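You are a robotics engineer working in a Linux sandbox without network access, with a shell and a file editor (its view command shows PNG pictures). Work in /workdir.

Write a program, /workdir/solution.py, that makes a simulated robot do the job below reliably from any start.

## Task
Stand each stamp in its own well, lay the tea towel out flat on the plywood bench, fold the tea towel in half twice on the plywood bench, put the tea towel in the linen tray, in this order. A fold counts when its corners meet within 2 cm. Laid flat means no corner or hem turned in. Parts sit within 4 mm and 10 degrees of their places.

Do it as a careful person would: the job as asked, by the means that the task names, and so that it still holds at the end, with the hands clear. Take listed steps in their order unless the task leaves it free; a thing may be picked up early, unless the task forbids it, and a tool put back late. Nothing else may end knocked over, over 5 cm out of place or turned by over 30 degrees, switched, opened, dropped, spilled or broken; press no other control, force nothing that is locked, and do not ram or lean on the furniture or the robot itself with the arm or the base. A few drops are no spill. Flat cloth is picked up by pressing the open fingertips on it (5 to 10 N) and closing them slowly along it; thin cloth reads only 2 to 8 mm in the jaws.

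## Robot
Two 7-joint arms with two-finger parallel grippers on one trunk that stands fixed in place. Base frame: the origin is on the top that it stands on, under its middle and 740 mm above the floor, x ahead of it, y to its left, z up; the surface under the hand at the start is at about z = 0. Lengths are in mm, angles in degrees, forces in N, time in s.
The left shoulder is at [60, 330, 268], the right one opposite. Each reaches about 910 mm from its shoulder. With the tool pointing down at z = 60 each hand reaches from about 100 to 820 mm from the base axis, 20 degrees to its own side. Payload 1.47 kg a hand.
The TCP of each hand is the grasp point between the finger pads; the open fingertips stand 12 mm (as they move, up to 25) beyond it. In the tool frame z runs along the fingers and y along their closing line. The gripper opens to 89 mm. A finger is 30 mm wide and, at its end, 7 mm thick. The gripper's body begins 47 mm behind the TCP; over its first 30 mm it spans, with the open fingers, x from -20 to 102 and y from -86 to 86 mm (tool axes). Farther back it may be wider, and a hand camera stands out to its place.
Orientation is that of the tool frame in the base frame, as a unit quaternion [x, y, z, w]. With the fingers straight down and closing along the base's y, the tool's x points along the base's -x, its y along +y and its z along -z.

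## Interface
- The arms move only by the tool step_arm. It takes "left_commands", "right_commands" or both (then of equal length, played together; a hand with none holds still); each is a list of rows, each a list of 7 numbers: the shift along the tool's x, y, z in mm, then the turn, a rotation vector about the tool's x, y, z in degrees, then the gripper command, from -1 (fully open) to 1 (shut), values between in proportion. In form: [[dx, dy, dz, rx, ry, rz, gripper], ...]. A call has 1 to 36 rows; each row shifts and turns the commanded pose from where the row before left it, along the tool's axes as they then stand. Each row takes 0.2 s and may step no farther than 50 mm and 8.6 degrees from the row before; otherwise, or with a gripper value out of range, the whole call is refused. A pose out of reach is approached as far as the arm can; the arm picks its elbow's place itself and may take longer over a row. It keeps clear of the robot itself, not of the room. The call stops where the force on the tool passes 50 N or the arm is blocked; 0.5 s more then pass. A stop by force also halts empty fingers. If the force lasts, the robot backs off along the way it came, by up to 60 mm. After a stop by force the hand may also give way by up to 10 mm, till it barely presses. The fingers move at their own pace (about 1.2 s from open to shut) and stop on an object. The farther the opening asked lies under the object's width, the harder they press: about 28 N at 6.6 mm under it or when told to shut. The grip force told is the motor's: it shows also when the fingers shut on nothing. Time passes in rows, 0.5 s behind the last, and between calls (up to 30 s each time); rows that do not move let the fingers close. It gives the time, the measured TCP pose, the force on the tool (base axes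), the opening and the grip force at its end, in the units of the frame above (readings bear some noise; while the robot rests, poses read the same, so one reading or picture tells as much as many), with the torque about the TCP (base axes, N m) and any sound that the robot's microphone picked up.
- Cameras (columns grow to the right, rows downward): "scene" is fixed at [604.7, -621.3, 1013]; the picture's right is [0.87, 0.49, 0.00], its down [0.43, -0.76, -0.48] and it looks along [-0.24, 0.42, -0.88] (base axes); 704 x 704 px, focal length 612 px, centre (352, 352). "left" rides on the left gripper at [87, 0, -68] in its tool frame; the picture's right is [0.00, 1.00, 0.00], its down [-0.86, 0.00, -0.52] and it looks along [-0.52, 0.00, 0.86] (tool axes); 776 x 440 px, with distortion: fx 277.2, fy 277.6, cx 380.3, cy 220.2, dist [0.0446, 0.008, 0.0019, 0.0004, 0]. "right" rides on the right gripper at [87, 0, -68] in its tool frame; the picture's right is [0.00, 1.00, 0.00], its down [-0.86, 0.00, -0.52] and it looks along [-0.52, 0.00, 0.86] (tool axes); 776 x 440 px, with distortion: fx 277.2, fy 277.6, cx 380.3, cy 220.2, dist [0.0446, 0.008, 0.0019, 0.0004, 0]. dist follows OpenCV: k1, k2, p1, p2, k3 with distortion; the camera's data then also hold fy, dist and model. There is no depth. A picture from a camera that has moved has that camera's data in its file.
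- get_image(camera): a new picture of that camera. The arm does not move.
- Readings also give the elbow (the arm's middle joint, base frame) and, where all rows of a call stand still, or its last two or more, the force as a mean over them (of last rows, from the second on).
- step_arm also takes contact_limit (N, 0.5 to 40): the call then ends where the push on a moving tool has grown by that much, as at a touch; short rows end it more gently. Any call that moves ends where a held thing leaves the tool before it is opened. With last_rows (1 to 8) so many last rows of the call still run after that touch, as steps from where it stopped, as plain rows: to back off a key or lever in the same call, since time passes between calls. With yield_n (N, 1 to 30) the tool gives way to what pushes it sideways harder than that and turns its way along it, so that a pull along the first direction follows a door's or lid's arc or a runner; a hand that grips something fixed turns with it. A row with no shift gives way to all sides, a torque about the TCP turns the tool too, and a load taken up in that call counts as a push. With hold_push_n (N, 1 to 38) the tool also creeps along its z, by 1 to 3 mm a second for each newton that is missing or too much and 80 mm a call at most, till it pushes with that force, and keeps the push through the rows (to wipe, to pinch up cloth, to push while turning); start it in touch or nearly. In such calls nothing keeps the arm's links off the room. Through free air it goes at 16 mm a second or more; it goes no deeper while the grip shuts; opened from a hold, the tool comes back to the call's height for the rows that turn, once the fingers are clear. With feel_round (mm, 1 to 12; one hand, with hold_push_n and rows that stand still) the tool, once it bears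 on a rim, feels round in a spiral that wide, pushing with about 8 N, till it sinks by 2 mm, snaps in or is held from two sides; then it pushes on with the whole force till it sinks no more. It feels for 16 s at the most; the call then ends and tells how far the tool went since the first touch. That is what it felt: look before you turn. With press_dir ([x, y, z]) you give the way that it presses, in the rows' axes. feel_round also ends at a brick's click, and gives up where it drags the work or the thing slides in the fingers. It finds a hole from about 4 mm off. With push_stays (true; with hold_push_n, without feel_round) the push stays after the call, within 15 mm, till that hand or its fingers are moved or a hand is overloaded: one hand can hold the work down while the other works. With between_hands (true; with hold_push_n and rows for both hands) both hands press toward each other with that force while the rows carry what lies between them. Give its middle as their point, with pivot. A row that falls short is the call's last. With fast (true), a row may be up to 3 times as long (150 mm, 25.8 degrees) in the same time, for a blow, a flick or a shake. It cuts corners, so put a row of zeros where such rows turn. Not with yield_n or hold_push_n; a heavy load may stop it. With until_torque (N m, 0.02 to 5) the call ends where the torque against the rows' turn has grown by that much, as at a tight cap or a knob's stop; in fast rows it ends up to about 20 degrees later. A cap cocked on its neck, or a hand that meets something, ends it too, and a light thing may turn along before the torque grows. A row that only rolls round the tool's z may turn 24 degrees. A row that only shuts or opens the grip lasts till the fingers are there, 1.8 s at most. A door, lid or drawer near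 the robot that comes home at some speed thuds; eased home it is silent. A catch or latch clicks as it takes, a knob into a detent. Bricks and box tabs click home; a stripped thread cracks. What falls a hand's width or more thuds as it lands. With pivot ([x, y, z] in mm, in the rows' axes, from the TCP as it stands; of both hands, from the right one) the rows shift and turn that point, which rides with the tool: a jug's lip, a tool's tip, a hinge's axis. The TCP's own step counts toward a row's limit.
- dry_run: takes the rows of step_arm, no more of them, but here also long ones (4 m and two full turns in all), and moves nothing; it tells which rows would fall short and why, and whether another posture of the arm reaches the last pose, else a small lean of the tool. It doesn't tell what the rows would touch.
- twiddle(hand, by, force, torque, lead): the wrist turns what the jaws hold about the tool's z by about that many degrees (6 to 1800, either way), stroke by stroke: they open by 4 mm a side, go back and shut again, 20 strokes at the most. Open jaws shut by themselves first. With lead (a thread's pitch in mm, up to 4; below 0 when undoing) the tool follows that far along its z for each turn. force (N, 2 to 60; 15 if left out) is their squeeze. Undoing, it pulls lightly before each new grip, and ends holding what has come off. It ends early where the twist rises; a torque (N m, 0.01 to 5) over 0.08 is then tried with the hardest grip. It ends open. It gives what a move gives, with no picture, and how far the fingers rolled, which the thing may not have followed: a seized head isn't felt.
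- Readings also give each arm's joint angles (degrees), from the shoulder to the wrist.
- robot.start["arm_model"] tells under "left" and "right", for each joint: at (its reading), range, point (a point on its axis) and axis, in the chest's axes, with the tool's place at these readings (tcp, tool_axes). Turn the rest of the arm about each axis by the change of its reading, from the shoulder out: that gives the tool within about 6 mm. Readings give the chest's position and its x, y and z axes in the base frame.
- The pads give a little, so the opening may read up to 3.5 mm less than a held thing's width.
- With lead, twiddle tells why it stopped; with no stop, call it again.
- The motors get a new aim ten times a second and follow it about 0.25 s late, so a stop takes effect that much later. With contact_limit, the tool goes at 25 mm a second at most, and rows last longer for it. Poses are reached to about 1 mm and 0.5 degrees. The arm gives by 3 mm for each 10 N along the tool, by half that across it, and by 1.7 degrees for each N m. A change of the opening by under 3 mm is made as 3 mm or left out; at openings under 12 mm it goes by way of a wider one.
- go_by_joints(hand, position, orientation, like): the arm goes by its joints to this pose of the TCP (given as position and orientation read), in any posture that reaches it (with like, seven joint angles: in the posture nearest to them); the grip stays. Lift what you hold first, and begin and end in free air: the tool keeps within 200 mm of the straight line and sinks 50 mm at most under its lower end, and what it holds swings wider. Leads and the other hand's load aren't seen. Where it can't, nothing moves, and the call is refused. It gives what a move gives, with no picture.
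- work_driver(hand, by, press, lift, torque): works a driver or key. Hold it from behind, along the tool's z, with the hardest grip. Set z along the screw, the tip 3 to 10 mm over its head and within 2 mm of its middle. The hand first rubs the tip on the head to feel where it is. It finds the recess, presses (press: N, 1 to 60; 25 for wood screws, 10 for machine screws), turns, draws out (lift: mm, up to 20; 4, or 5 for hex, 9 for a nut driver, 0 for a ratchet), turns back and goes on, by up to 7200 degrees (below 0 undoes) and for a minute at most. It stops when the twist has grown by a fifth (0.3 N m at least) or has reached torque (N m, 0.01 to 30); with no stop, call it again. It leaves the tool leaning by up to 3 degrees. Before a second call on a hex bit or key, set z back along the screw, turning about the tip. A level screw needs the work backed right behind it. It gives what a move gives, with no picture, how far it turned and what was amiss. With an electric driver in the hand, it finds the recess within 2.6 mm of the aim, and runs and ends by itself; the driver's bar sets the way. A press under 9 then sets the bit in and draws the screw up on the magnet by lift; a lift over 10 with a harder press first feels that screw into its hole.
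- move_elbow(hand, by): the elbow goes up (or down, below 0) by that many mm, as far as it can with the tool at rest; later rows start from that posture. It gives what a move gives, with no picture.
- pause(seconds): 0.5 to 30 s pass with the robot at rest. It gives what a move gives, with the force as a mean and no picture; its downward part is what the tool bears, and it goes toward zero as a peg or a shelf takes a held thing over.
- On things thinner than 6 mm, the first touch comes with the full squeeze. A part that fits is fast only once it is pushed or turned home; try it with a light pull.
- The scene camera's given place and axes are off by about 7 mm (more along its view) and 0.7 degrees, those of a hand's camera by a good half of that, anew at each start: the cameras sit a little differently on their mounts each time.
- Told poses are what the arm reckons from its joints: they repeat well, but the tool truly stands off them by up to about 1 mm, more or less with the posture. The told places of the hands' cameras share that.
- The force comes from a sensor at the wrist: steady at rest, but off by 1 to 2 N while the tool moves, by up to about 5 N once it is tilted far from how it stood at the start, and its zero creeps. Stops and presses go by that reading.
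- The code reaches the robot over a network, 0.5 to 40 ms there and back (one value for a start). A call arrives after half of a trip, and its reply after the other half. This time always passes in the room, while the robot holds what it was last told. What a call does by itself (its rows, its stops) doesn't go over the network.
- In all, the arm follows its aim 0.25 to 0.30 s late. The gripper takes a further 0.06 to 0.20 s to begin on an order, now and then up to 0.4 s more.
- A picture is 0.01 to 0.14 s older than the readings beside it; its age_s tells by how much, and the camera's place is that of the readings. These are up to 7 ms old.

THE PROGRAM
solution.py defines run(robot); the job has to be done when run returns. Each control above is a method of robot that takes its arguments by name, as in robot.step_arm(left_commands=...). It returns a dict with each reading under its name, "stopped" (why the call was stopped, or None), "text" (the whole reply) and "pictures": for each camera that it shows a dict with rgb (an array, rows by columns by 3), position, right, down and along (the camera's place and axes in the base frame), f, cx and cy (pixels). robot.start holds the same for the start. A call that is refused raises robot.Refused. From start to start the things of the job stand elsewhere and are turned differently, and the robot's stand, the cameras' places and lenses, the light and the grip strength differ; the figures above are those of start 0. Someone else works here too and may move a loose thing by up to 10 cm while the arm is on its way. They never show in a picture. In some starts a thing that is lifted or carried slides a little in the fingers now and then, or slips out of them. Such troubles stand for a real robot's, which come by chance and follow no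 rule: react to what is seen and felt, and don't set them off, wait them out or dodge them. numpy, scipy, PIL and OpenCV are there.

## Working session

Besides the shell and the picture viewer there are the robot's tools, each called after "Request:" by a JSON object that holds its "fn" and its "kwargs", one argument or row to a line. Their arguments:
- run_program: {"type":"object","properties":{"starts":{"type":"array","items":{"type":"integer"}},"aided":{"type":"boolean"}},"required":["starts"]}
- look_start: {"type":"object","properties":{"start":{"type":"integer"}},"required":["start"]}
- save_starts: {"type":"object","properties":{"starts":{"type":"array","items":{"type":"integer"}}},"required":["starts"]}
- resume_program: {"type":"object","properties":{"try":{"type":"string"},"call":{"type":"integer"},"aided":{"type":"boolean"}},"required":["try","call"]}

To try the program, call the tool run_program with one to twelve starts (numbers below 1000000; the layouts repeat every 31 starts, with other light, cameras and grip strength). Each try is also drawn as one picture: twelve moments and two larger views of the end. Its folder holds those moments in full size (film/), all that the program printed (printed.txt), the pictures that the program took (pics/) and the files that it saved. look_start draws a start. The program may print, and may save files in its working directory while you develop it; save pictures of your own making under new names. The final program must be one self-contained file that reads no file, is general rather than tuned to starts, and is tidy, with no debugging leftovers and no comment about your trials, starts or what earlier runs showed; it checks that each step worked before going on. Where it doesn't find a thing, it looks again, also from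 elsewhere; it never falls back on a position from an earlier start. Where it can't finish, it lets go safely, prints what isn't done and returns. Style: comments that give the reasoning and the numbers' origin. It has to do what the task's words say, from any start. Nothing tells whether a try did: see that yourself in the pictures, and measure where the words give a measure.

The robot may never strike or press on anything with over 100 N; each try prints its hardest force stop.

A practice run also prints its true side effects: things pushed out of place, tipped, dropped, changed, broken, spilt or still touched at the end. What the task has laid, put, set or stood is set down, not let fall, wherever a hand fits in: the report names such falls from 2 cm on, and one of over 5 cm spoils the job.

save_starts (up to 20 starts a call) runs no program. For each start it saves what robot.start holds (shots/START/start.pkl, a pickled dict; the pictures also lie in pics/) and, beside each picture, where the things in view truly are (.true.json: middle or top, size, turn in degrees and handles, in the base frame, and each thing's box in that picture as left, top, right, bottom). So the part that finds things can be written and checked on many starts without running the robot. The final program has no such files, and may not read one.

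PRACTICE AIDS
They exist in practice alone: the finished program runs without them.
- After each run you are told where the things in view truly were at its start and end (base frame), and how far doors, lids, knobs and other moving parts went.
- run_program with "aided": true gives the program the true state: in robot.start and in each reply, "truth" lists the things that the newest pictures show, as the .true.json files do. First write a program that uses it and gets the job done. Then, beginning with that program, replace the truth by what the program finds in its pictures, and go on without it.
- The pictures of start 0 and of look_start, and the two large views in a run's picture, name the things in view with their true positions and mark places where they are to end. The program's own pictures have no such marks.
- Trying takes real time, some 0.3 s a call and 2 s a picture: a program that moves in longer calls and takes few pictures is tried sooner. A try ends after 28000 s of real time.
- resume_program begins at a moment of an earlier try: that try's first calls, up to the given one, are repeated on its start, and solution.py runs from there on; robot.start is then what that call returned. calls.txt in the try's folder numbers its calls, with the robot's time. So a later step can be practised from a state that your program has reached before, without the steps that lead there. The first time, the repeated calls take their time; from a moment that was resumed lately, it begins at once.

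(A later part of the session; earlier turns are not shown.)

```bash
cd /workdir && wc -l src/*.py x2/*.py && cat x2/e5.py
```

```text
     3 src/00_head.py
    36 src/05_debug.py
   101 src/10_geom.py
   166 src/20_view.py
   140 src/30_holder.py
   240 src/40_stamp.py
   181 src/50_arms.py
   389 src/60_stamps.py
   254 src/70_towel.py
   388 src/80_fold.py
    21 src/90_main.py
   120 x2/cloth.py
    10 x2/e1.py
    25 x2/e2.py
    65 x2/e3.py
    93 x2/e4.py
   105 x2/e5.py
     3 x2/ident.py
    29 x2/r1.py
  2369 total
def e_take(self,points,outward,yaws,w,thick,tail=-4):
    self.press({h:tip_pose(h,at_height(points[h]-outward*(tail+w/2),0.0),yaws[h],w,np.degrees(thick/w)*outward,level=True) for h in points})
    self.arms.grip({hand:0.0 for hand in points},hold_push_n=7)
    note("EXP grip",X['name'],[self.arms.width(h) for h in points])
    self.check_hold(1.0)
def e_ridges(self,points,yaws,w=45,f=7):
    self.press({h:tip_pose(h,at_height(points[h],0.0),yaws[h],w,level=True) for h in points})
    self.arms.grip({hand:0.0 for hand in points},hold_push_n=f)
    note("EXP grip",X['name'],[self.arms.width(h) for h in points])
    self.check_hold(1.0)
def both(A,tag,hands):
    for h in hands: picture(A,h);tw(tag,mount=A.mount[h])
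def e_let_go(self,outward):
    w,sweep,z=X['rel'];hands=list(self.yaws)
    note("EXP laid",[self.arms.width(h) for h in hands],[np.int32(self.arms.tip(h)).tolist() for h in hands])
    both(self.arms,"laid",hands[:X.get('pics',1)])
    self.arms.step({h:[changed(self.arms.pose(h),opening=w*k/3) for k in (1,2,3,3,3)] for h in hands});paths={}
    for hand in hands:
        p=self.arms.pose(hand);aside=p+[*sweep*outward,z,0,0,0,0]
        paths[hand]=[p+[*sweep*outward*.2,z,0,0,0,0],aside,changed(aside,up=30)]
    self.arms.move(paths,10.0);both(self.arms,"open",hands[:X.get('pics',1)]);self.yaws={}
def check_hold(self,least):
    snap(self.arms,"pinched",list(self.yaws)[-1])
    if min(self.arms.width(h) for h in self.yaws)<least: raise Trouble("no hold")
Cloth.take_ridges=e_ridges;Cloth.let_go=e_let_go;Cloth.check_hold=check_hold
def setup(name,**k):
    global CORNER_INSET
    X.update(dict(rel=(26,22,0),pics=1),name=name);X.update(k);CORNER_INSET=X.get('inset',17)
def fold_far(self,seen,w,bite):
    C=self.cloth
    far,near=(np.array([seen.box_corner(a,l) for l in (1,-1)]) for a in (1,-1))
    bar=bearing(far[0]-far[1]);inward=np.outer([-1,1],heading(bar))*CORNER_INSET
    e_take(C,dict(zip(SIDE,far+inward)),heading(bar-90),{LEFT:nearest(bar,-270),RIGHT:nearest(bar,-270)},w,1.8)
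    along=heading(bar-90);drag=along*max(250-near[:,0].mean(),0)
    C.lead([(C.tips()+drag*share,8) for share in (0,1)],14.0);snap(self.arms,"dragged",LEFT)
    starts=C.tips();span=np.linalg.norm(starts[0]-starts[1]);near=near+drag;back=np.zeros((2,2))
    def aim():
        c=np.array(TRUTH['tea towel']['own_corners']);c=c[c[:,2]<28,:2];n=np.array([c[np.linalg.norm(c-p,axis=1).argmin()] for p in near])
        b=bearing(n[0]-n[1]);return pair_at(n.mean(0)+heading(b-90)*bite,b,span)
    def go(T,way):
        top=np.linalg.norm(T-starts,axis=1).mean()/2
        C.lead([(starts+(T-starts)*s,6+top*z) for s,z in way],15.0)
    go(aim(),((0.02,0.1),(0.2,0.45),(0.4,0.85),(0.5,X['apex'])));both(self.arms,"apex",[LEFT])
    go(aim(),((0.6,0.93),(0.75,0.78),(0.88,0.5),(0.93,0.3)) if X['round'] else ((0.6,0.85),(0.8,0.47),(0.9,0.27)));both(self.arms,"near",[LEFT,RIGHT])
    T=aim();note("EXP aim",T.tolist());go(T,((0.98,0.1),(1,0)))
    C.let_go(unit((T-starts).mean(0)))
def fold_mid(self,seen,w,f,land):
    C,A=self.cloth,self.arms
    far,near=(np.array([seen.box_corner(a,l) for l in (1,-1)]) for a in (1,-1))
    a,b=far.mean(0),near.mean(0);along=unit(a-b);half=np.linalg.norm(near[0]-near[1])/2;d=bearing(along)
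    note("EXP mid",far.tolist(),near.tolist())
    e_ridges(C,{LEFT:a-26*along,RIGHT:b+26*along},{LEFT:nearest(d+180,-180),RIGHT:nearest(d,0)},w,f)
    tips=C.tips();span=np.linalg.norm(tips[0]-tips[1]);hang=half-w/2
    C.lead([(tips,20),(tips,50)],10.0);both(A,"raised",[RIGHT])
    side=(self.tray[0]+turned(rectangle(*TRAY_SIZE),self.tray[1]))[:,1].max();y=max(side+75,-170)
    x=np.clip(self.tray[0][0]-(y-self.tray[0][1])*np.tan(np.radians(self.tray[1]))*.8,340,self.front-170);end=np.array([x,y])
    entry=self.tray[0]+130*heading(self.tray[1]+90);yaw=np.clip(bearing(end-self.tray[0])-90,-18,18);n=heading(yaw+90)
    C.lead([(tips,hang*.7),(tips,hang+20),(pair_at(end+n*(hang+land[0]),yaw,span),hang+20)],14.0);snap(A,"hang","scene")
    C.lead([(pair_at(end+n*back,yaw,span),z) for back,z in ((hang+land[0]-15,hang+5),(hang-10,hang-land[1]),(hang*.35,38),(12,16),(0,10))],12.0)
    C.let_go(-n)
def drag_in(self,seen,w,high):
    C,A=self.cloth,self.arms
    middle,yaw,size=seen.box;o=heading(yaw-90);depth=size[1]
    edge=middle+o*(seen.reach(middle+o*(depth/2-20),o,20)+depth/2-20);hold=nearest(yaw+180,-150)
    e_take(C,{RIGHT:edge},o,{RIGHT:hold},w,5.4,-5)
    o1=heading(self.tray[1]-90);arm=100;p0=A.tip(RIGHT)[:2]-arm*o;p1=self.tray[0]+o1*(64-arm);L=np.linalg.norm(p1-p0)
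    t=np.linspace(0,1,25)[:,None];m0,m1=o*L*.8,o1*L*1.3
    P=(2*t**3-3*t**2+1)*p0+(t**3-2*t**2+t)*m0+(3*t**2-2*t**3)*p1+(t**3-t**2)*m1
    D=unit((6*t**2-6*t)*(p0-p1)+(3*t**2-4*t+1)*m0+(3*t**2-2*t)*m1);G=P+arm*D
    s=(G-self.tray[0])@o1
    z=np.interp(s,[-215,-150,-75,20,64],[14,high,high,26,14]);z[0]=14
    path=[tip_pose(RIGHT,at_height(g,k),hold+nearest(bearing(d)-bearing(o),0),0) for g,k,d in zip(G,z,D)]
    i=int(np.argmax(s>-50));A.go({RIGHT:path[:i]},16.0);snap(A,"hang","scene");A.go({RIGHT:path[i:]},16.0)
    C.let_go(np.zeros(2))
def e_run(self):
    self.find_tray();point=np.array([400.0,-80.0])
    for n in range(7):
        try:
            seen=self.look(point,"S");lane,t=self.lane(),TRUTH.get("tea towel");sh=find_sheet(seen.shapes,np.ones(35,bool))
            note("EXP seen",round(seen.flatness(),1),t and (t["lies_open"],gaps()),sh and (sh.face,round(sh.yaw)),lane,self.front)
            if seen.flatness()<14 or t['lies_open']>.985: break
            setup('clean',inset=25);end,(pair,cell)=self.clean_end(seen),self.open_column(seen)
            if end:
                points,yaws=share_out(end[0],lane-[TOWEL[0]/2,0]);e_take(self.cloth,points,end[1],yaws,38,1.8)
                self.turn_over(TOWEL[0]-20)
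            elif pair:
                note("EXP dirty",cell);setup('dirty',rel=(30,0,0))
                self.cloth.take_ridges(*share_out(pair,lane-[150,0]))
                self.turn_over(TOWEL[0]/2+abs(SPOTS[cell,0])-10,280)
            else:
                note("EXP tug");setup('tug',rel=(30,0,0));self.tug(seen);point=seen.box[0];continue
            point=lane
        except Trouble as trouble:
            note("EXP trouble",str(trouble)[:80]);self.cloth.give_up_hold(self.lane()-[120,0])
    if seen.known.sum()<32: return
    try:
        ins,w,bite,rel=X['f1'];setup('F1',inset=ins,rel=rel,pics=2);fold_far(self,seen,w,bite)
        seen=self.look(self.lane(),"F1",440,420);say("EXP F1",np.int32(seen.box[2]),gaps()[:2])
        w,f,land,rel=X['f2'];setup('F2',rel=rel);fold_mid(self,seen,w,f,land)
        seen=self.look(self.cloth.arms.tip(LEFT)[:2]+[0,70],"F2",450,380);say("EXP F2",np.int32(seen.box[2]),gaps())
        setup('T',rel=(30,0,0));drag_in(self,seen,*X['t'])
        self.cloth.park([LEFT,RIGHT]);self.look_down(RIGHT,self.tray[0],-90);tw("T",top=self.tray[0]);say("EXP T",gaps())
    except Trouble as trouble:
        say("EXP trouble",str(trouble)[:80]);snap(self.arms,"trouble","scene");self.cloth.give_up_hold(self.lane())
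TowelJob.run=e_run
```

```bash
cd /workdir && cat src/80_fold.py src/90_main.py
```

```text
# ---------------------------------------------------------------- handling the towel

SIDE = {LEFT: 1, RIGHT: -1}
PARKED = {LEFT: pose([400, 220, 300], -240, WIDE), RIGHT: pose([380, -430, 380], -200, WIDE)}
LAYER = 1.8          # thickness of the cloth
HEM_GAP = 7.0        # air between the outer finger and a hem, for errors of measuring
CORNER_INSET = 17.0  # half a finger's width, and a little more


class Cloth:
    """The hands on cloth: taking it up, leading it and letting it go."""

    def __init__(self, arms):
        self.arms, self.yaws, self.bar = arms, {}, 0.0

    @staticmethod
    def way_up(hand, start):
        """Poses that lead off the cloth, then up and away from the robot, where the elbows have room."""
        x, y, z = changed(start, back=-TIP)[:3]
        return [changed(start, up=30 * (z < 30))] + [
            tip_pose(hand, np.array([max(x, ahead), y, max(z, height)]), start[3], start[6])
            for ahead, height in ((200, 90), (360, 190))]

    def park(self, hands):
        """Out of the way; one after the other where one stands ahead of the other."""
        ways = {hand: self.way_up(hand, self.arms.pose(hand)) + [PARKED[hand]] for hand in hands
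                if np.abs(self.arms.pose(hand) - PARKED[hand]).max() > 10}
        if len(ways) > 1 and self.tips()[0, 1] - self.tips()[1, 1] > 180:
            return self.arms.go(ways)
        for hand in sorted(ways, key=lambda one: -ways[one][0][0]):
            self.arms.go({hand: ways[hand]})

    def press(self, grips):
        """Set the open fingertips on the cloth, and press with 7 N."""
        self.park([hand for hand in SHOULDER if hand not in grips or len(grips) > 1])
        for hand in sorted(grips, key=lambda one: grips[one][0]):
            self.arms.go({hand: self.way_up(hand, grips[hand])[::-1]})
        self.arms.move({hand: [changed(grip, up=2)] for hand, grip in grips.items()}, 6.0, contact_limit=5)
        self.arms.step({hand: [self.arms.pose(hand)] * 3 for hand in grips}, hold_push_n=7)
        self.yaws = {hand: grip[3] for hand, grip in grips.items()}
        self.bar = bearing(grips[LEFT] - grips[RIGHT]) if len(grips) > 1 else 0.0

    def check_hold(self, least):
        snap(self.arms, "pinched", list(self.yaws)[0])  #DBG
        say("w", *[self.arms.width(hand) for hand in self.yaws])  #DBG
        if min(self.arms.width(hand) for hand in self.yaws) < least:
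            raise Trouble("the fingers didn't get hold of the tea towel")

    def take_ridges(self, points, yaws):
        """Gather 45 mm of cloth into a ridge; that works anywhere on the towel."""
        self.press({hand: tip_pose(hand, at_height(points[hand], 0.0), yaws[hand], 45, level=True) for hand in points})
        self.arms.grip({hand: 0.0 for hand in points}, hold_push_n=7)
        self.check_hold(1.0)

    def take_edges(self, points, outward, yaws, layers):
        """Take the cloth by its very edge at these points, so that no flap is left to turn in. The inner
        finger stays where it pins the cloth, and the outer one, leaning down to the bench, sweeps the
        edge up against it."""
        bite, scoop = X["bite"][layers], X["scoop"][layers]
        opening = bite + HEM_GAP
        self.press({hand: tip_pose(hand, at_height(points[hand] + outward * (HEM_GAP - opening / 2), 0.0),
                                   yaws[hand], opening, scoop * outward, level=True) for hand in points})
        openings = [*np.linspace(opening, 0, int(opening / 4) + 1)[1:], 0, 0]
        self.arms.step({hand: [changed(self.arms.pose(hand), opening=left) - [*outward * (opening - left) / 2, 0, 0, 0, 0, 0]
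                               for left in openings] for hand in points}, hold_push_n=7)
        self.check_hold(1.0)
        return bite

    def tips(self):
        return np.array([self.arms.tip(hand)[:2] for hand in (LEFT, RIGHT)])

    def lead(self, stations, step=20.0, **options):
        """Lead two held points through stations: both places, their height and, if wanted, the hands' leans.
        The hands turn with the line between them. If one loses its hold, the other still lays its part down."""
        paths = {LEFT: [], RIGHT: []}
        for places, z, *leans in stations:
            turn = nearest(bearing(places[0] - places[1]) - self.bar, 0)
            self.bar += turn
            for i, hand in enumerate(paths):
                self.yaws[hand] += turn
                paths[hand].append(tip_pose(hand, at_height(places[i], z), self.yaws[hand], 0.0,
                                            leans[0][i] if leans else np.zeros(2)))
        if not options:
            for hand in paths:
                self.arms.raise_elbow(hand)
        ended = self.arms.move(paths, step, **options)
        if ended and not options:
            raise Trouble(ended)

    def let_go(self, outward):
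        """Open a little, brush the edge that was held outward, and draw the fingers off."""
        hands = list(self.yaws)
        snap(self.arms, "laid", hands[0])  #DBG
        self.arms.grip({hand: 26.0 for hand in hands})
        paths = {}
        for hand in hands:
            aside = self.arms.pose(hand) + [*X["sweep"] * outward, 0, 0, 0, 0, 0]
            paths[hand] = [aside, changed(aside, back=40)]
        self.arms.move(paths, 10.0)
        snap(self.arms, "open", hands[0])  #DBG
        self.yaws = {}

    def give_up_hold(self, place):
        """After a mishap: draw what is still held down onto the bench at a place, open, and rise."""
        hands = list(self.yaws)
        tips = np.array([self.arms.tip(hand) for hand in hands])
        if any(self.arms.width(hand) > 1 for hand in hands) and tips[:, 2].max() > 55:
            ends = at_height(tips[:, :2] - tips[:, :2].mean(0) + place, 25.0)
            self.arms.move({hand: [tip_pose(hand, tip + (end - tip) * share + [0, 0, up], self.arms.pose(hand)[3], 0.0)
                                   for share, up in ((0.5, 40), (1, 0))] for hand, tip, end in zip(hands, tips, ends)}, 20.0)
        if hands:
            self.arms.grip({hand: 40.0 for hand in hands})
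            self.arms.move({hand: [changed(self.arms.pose(hand), back=40)] for hand in hands}, 15.0)
        self.yaws = {}


def share_out(pair, end):
    """Which hand takes which of two points, with which yaw, so that they can go on to lie side by side
    round `end`. The cameras face away from each other, unless there is room for one between the hands."""
    span, options = np.linalg.norm(pair[0] - pair[1]), []
    for left, right in (pair, pair[::-1]):
        points, bar = {LEFT: left, RIGHT: right}, bearing(left - right)
        turn = nearest(90 - bar, 0)
        for inward in (None, LEFT, RIGHT) if span > 215 else (None,):
            cost, yaws = abs(turn) / 60 + max(abs(turn) - 125, 0) + 0.2 * bool(inward), {}
            for hand, point in points.items():
                first, last = easy_yaw(hand, point), easy_yaw(hand, end + [0, SIDE[hand] * span / 2])
                yaws[hand] = nearest(bar + 180 * ((hand == LEFT) != (hand == inward)), (first + last - turn) / 2)
                wrist = max(abs(yaws[hand] - first), abs(yaws[hand] + turn - last))
                lean = tip_pose(hand, at_height(point, 0.0), yaws[hand], 0, level=True)[4]
                cost += max(wrist - 155, 0) + wrist / 200 + abs(lean) / 8
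            options.append((cost, points, yaws))
    return min(options, key=lambda option: option[0])[1:]


def pair_at(middle, deg, span):
    return middle + np.outer([0.5, -0.5], span * heading(deg))


class TowelJob:
    """Both hands spread the towel and fold it twice, and the right one puts it in the tray."""

    def __init__(self, arms, boxes):
        self.arms, self.cloth, self.boxes = arms, Cloth(arms), boxes
        self.tray, self.front, self.tugs = None, None, 0
        self.board_side = min((middle + turned(rectangle(*size), yaw))[:, 1].min() for middle, yaw, size in boxes)

    # ---- looking

    def look_down(self, hand, point, yaw, height=480.0):
        """A picture from above a point; at 480 mm it takes in the whole towel."""
        aim = pose([0, 0, height - 90], yaw, WIDE, 16)
        aim[:2] = point - 20 * heading(yaw) - (tool_axes(aim) @ CAMERA)[:2]
        self.arms.go({hand: [aim]})
        return self.arms.look(hand)

    def look(self, point, tag, ahead=390.0, height=480.0):
        """The towel, sought round a point and then to either side of it."""
        self.cloth.park([LEFT, RIGHT])
        seen, y = None, point[1]
        for step in (-150, 300, -150, 0):
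            view = self.look_down(LEFT, np.array([ahead, np.clip(y, -230, 130)]), -270, height)
            tw(tag, mount=self.arms.mount[LEFT], top=point)  #DBG
            try:
                seen = Sighting(view, self.boxes)
            except Trouble:
                y += step
                continue
            self.front = self.front or seen.front_edge(self.boxes[0][0][0] + BOARD_SIZE[0] / 2 + 10)
            if seen.trace(self.front, self.boxes + [self.tray]).whole or abs(seen.box[0][1] - y) < 15:
                break
            y = seen.box[0][1]
        if seen is None:
            raise Trouble("the tea towel wasn't found")
        return seen

    def find_tray(self):
        self.cloth.park([LEFT, RIGHT])
        place = np.array([400.0, -400.0]) if self.tray is None else self.tray[0]
        for shift in ([0, 0], [0, -120], [60, 100]):
            box, score = spot_tray(self.look_down(RIGHT, place + shift, -90), place + shift, 160)
            t = TRUTH.get("linen tray"); note("tray", box, score, t and box[0] - (t.get("top") or t["centre"])[:2]); remember(tag="tray")  #DBG
            if score > 0.6:
                self.tray = box
                return
        raise Trouble("the linen tray wasn't found")

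    def lane(self):
        """The middle of the place for the flat towel: between board and tray, and as far ahead as the
        bench and the arms allow. The hands need room at its right hem."""
        tray_side = (self.tray[0] + turned(rectangle(*TRAY_SIZE), self.tray[1]))[:, 1].max()
        y = min(max(-40, tray_side + TOWEL[1] / 2 + 40), self.board_side - TOWEL[1] / 2 - 10)
        return np.array([min(self.front - 26, 575) - TOWEL[0] / 2, y])

    # ---- spreading

    def turn_over(self, length, span=None):
        """Lift the held end till the towel hangs free, and draw it back onto the bench over the front
        edge. A hem that would curl under catches on that edge and is stripped out flat."""
        lane, tips = self.lane(), self.cloth.tips()
        start, bar, held = tips.mean(0), self.cloth.bar, np.linalg.norm(tips[0] - tips[1])
        edge, turn, top = np.array([self.front, lane[1]]), nearest(90 - bar, 0), length + 10
        self.cloth.lead([(pair_at(start + (edge - [40, 0] - start) * way, bar + turn * turning, held), z) for way, turning, z in
                         ((0, 0, 40), (0.1, 0.3, top * 0.35), (0.3, 0.65, top * 0.7), (0.6, 0.9, top * 0.92), (1, 1, top))], 30.0)
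        if span:  # pleats between the hands are drawn out till the hem is taut
            self.cloth.lead([(pair_at(edge - [40, 0], 90, span), top)], 5.0, contact_limit=3)
            held = np.linalg.norm(np.subtract(*self.cloth.tips())) - 6
        way = length + self.front - lane[0] - TOWEL[0] / 2
        self.cloth.lead([(pair_at(edge - [back, 0], 90, held), z) for back, z in
                         ((-30, top), (-30, top - 5), (-30, top - 75), (80, top - 130), (way - 130, 70), (way - 40, 16), (way, 6))])
        self.cloth.let_go(heading(180))

    def clean_end(self, seen):
        """The two corners of the far end, and the way outward, if both lie flat; else None."""
        column = max((0, 6), key=lambda c: np.mean([*seen.places[seen.known & (abs(CELLS[:, 0] - c) < 2), 0], 0]))
        if max(seen.lack(column, row) for row in (0, 4)) > 12:
            return None
        points, ways = [], []
        for row in (0, 4):
            sheet, signs = seen.patch(column, row), np.sign(SPOTS[5 * column + row])
            u, v = (sheet.point(signs * axis) - sheet.middle for axis in np.eye(2))
            points.append(seen.corner(sheet.point(signs * TOWEL / 2), u, v) - CORNER_INSET * v)
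            ways.append(u)
        outward = turned(unit(points[0] - points[1]), 90)
        outward *= np.sign(outward @ ways[0])
        on_bench = max(point[0] for point in points) < self.front - 8
        taut = np.linalg.norm(points[0] - points[1]) > TOWEL[1] - 2 * CORNER_INSET - 25
        return (points, outward) if on_bench and taut and outward[0] > 0.5 else None

    def open_column(self, seen):
        """The two ends of a column near a short hem that lies open to view; or None."""
        shown, options = seen.shares.reshape(7, 5) > 0.5, []
        for column, inner in ((0, 1), (6, 5), (1, 2), (5, 4)):
            ends = seen.places[[5 * column, 5 * column + 4]]
            if (shown[[column, inner]][:, [0, 4]].all() and np.linalg.norm(ends[0] - ends[1]) > 175
                    and ends[:, 1].max() < self.board_side - 15):
                outward = unit(ends[0] - ends[1])
                options.append((shown[[column, inner]].sum() + ends[:, 0].mean() / 100,
                                [ends[0] + 15 * outward, ends[1] - 15 * outward], 5 * column))
        return max(options, key=lambda option: option[0], default=[None] * 3)[1:]

    def tug(self, seen):
        """Draw a corner toward where it belongs, seen from the smoothest part; that opens the pleats."""
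        sheet = find_sheet(seen.shapes, np.ones(len(CELLS), bool))
        middle, options = seen.places[seen.known].mean(0), []
        for corner in rectangle(*TOWEL):
            cell = np.where(seen.shares > 0.4, np.linalg.norm(SPOTS - corner, axis=1), np.inf).argmin()
            place = seen.places[cell]
            pull = sheet.point(SPOTS[cell]) - place if sheet else 120 * unit(place - middle)
            hidden = (seen.shares[CELLS[:, 1] == CELLS[cell, 1]] < 0.5).sum()
            options.append((min(np.linalg.norm(pull), 140) + 20 * hidden - np.linalg.norm(SPOTS[cell] - corner), place, pull))
        _, place, pull = sorted(options, key=lambda option: -option[0])[self.tugs // 2 % 4]
        self.tugs += 1
        way = unit(pull)
        end = np.clip(place + way * np.clip(np.linalg.norm(pull), 70, 140), [150, -300], [self.front - 40, self.board_side - 25])
        hand = LEFT if place[1] > -200 else RIGHT
        yaw = nearest(bearing(way) + 90, easy_yaw(hand, place), 180)
        self.cloth.take_ridges({hand: place}, {hand: yaw})
        self.arms.go({hand: [tip_pose(hand, at_height(place + (end - place) * share, z), yaw, 0)
                             for share, z in ((0, 30), (0.3, 80), (0.8, 70), (1, 14))]}, 20.0)
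        self.cloth.let_go(np.zeros(2))

    def spread(self):
        """Work on the towel till it lies flat. Returns the sighting that shows it so."""
        point = np.array([400.0, -80.0])
        for _ in range(9):
            seen = self.look(point, "S")
            lane, t = self.lane(), TRUTH.get("tea towel")
            say("flat?", round(seen.flatness(), 1), t and t["lies_open"])  #DBG
            if seen.flatness() < 12 and np.linalg.norm(seen.box[0] - lane) < 40:
                X["flips"] -= 1  #DBG
                if X["flips"] < 0:  #DBG
                    return seen
            end, (pair, cell) = self.clean_end(seen), self.open_column(seen)
            if end:
                points, yaws = share_out(end[0], lane - [TOWEL[0] / 2, 0])
                self.turn_over(TOWEL[0] - self.cloth.take_edges(points, end[1], yaws, 1))
            elif pair:
                self.cloth.take_ridges(*share_out(pair, lane - [150, 0]))
                self.turn_over(TOWEL[0] / 2 + abs(SPOTS[cell, 0]) - 15, 280)
            else:
                self.tug(seen)
                point = seen.box[0]
                continue
            point = lane
        raise Trouble("the tea towel couldn't be laid flat")

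    # ---- folding

    def fold_over(self, targets, layers, leans=np.zeros((2, 2)), aim_anew=None):
        """Carry the held edge over to two places. On a path like a roof, the part in the air hangs
        straight down, and so nothing pulls at the part that lies."""
        starts = self.cloth.tips()
        top = np.linalg.norm(targets - starts, axis=1).mean() / 2
        self.cloth.lead([(starts + (targets - starts) * share, 6 + top * z, leans * share)
                         for share, z in ((0.02, 0.1), (0.2, 0.45), (0.4, 0.85), (0.5, 0.92))], 15.0)
        targets = aim_anew(targets) if aim_anew else targets
        low = 2 * layers * LAYER + 3
        self.cloth.lead([(starts + (targets - starts) * share, low + top * z, leans * min(1, share + 0.2))
                         for share, z in ((0.6, 0.85), (0.8, 0.45), (0.96, 0.1), (1, 0))], 15.0)
        self.cloth.let_go(unit((targets - starts).mean(0)))

    def fold_once(self, seen):
        """The far hem goes onto the near one. Before that it is drawn ahead till the near hem is 265 mm
        from the robot, which gives the hands room for the second fold."""
        far, near = (np.array([seen.box_corner(ahead, left) for left in (1, -1)]) for ahead in (1, -1))
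        inward = np.outer([-1, 1], unit(far[0] - far[1])) * CORNER_INSET
        outward = turned(unit(far[0] - far[1]), -90)
        bar = bearing(far[0] - far[1])
        bite = self.cloth.take_edges(dict(zip(SIDE, far + inward)), outward,
                                     {LEFT: nearest(bar + 180, -90), RIGHT: nearest(bar, -270)}, 1)
        along = unit((far - near).mean(0))
        drag = along * max(265 - near[:, 0].mean(), 0)
        self.cloth.lead([(self.cloth.tips() + drag * share, 8) for share in (0, 1)], 12.0)

        def held_places(corners):
            return pair_at(corners.mean(0) + along * bite, bearing(corners[0] - corners[1]),
                           np.linalg.norm(np.subtract(*self.cloth.tips())))

        def aim_anew(targets):
            view = self.arms.look(LEFT)
            tw("apex", mount=self.arms.mount[LEFT], top=near.mean(0) + drag)  #DBG
            half = Sighting(view, self.boxes).trace(targets[:, 0].mean() + 130, self.boxes + [self.tray])
            corners = np.array([half.corner(corner, -along, side * turned(along, 90))
                                for corner, side in zip(near + drag, (1, -1))])
            note("apex", corners, corners - near - drag)  #DBG
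            return held_places(corners) if np.abs(corners - near - drag).max() < 25 else targets

        self.fold_over(held_places(near + drag), 1, aim_anew=aim_anew)

    def fold_again(self, seen):
        """The right side goes onto the left one. The right hand is the nearer; as it comes under the
        left forearm, it leans out of its way."""
        right, left = (np.array([seen.box_corner(ahead, side) for ahead in (1, -1)]) for side in (-1, 1))
        bar = bearing(right[0] - right[1])
        inward = np.outer([-1, 1], heading(bar)) * CORNER_INSET
        bite = self.cloth.take_edges(dict(zip(SIDE, right + inward)), heading(bar - 90),
                                     {LEFT: nearest(bar + 180, -180), RIGHT: nearest(bar, 0)}, 2)
        across = unit((left - right).mean(0))
        targets = pair_at(left.mean(0) - across * bite, bearing(left[0] - left[1]),
                          np.linalg.norm(np.subtract(*self.cloth.tips())))
        self.fold_over(targets, 2, np.array([[8.0, 0.0], [-6.0, -18.0]]))

    def put_in_tray(self, seen):
        """Take the packet by the middle of a folded edge, and lay it into the tray."""
        middle, yaw, size = seen.box
        way = -90 if X["carry"] == "spine" else 0
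        outward, depth = heading(yaw + way), size[1 if way else 0]
        edge = middle + outward * (seen.reach(middle + outward * (depth / 2 - 20), outward, 20) + depth / 2 - 20)
        hold = nearest(yaw + way - 90, -150)
        bite = self.cloth.take_edges({RIGHT: edge}, outward, {RIGHT: hold}, 4)
        start, ahead, top = self.arms.tip(RIGHT)[:2], heading(self.tray[1] + way), depth - bite + TRAY_RIM + 20
        end, turn = self.tray[0] + ahead * (depth / 2 - bite), self.tray[1] - yaw
        hang = end - ahead * (depth - bite + 35)

        def lead(stations):
            self.arms.go({RIGHT: [tip_pose(RIGHT, at_height(place, z), hold + turn * share, 0) for place, z, share in stations]}, 15.0)

        lead([(start, 30, 0), (start - outward * depth * 0.3, top * 0.6, 0), (start - outward * depth * 0.5, top, 0), (hang, top, 1)])
        snap(self.arms, "hang", "scene")  #DBG
        lead([(hang, top - 25, 1), (hang + ahead * 30, top - 45, 1), (end - ahead * 12, 30, 1), (end, TRAY_FLOOR + 4 * LAYER + 4, 1)])
        self.cloth.let_go(np.zeros(2))

    def run(self):
        self.find_tray()
        stage = 0
        for _ in range(6):
            try:
                if stage == 0:
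                    seen = self.spread()
                    self.fold_once(seen)
                    stage = 1
                if stage == 1:
                    seen = self.look(self.lane(), "F1")
                    say("F1", np.int32(seen.box[2]), gaps())  #DBG
                    self.fold_again(seen)
                    stage = 2
                seen = self.look(self.lane(), "F2")
                say("F2", np.int32(seen.box[2]), gaps())  #DBG
                self.put_in_tray(seen)
                self.cloth.park([LEFT, RIGHT])  #DBG
                self.look_down(RIGHT, self.tray[0], -90); tw("T", top=self.tray[0]); say("T", gaps())  #DBG
                return
            except Trouble as trouble:
                say("TROUBLE", str(trouble)[:90]); snap(self.arms, "trouble", "scene")  #DBG
                self.cloth.give_up_hold(self.lane() - [120, 0])


def job(robot):
    arms = Arms(robot)
    arms.go({hand: [PARKED[hand]] for hand in PARKED})
    stamps = StampJob(arms)
    X.update(VAR.get(ident(robot), {}))
    if X.get("stamps"):
        stamps.run()
    else:
        stamps.find_holder()
    towel = TowelJob(arms, [stamps.board, stamps.holder.box])
    if not X.get("stamps"): towel.board_side = min(towel.board_side, min((t.get('centre') or t['top'])[1] for n, t in TRUTH.items() if n.endswith(' stamp')) - 45)
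    towel.run()


def run(robot):
    robot = Spy(robot)  #DBG
    try: return job(robot)  #DBG
    finally: robot.save()  #DBG
    job(robot)
```

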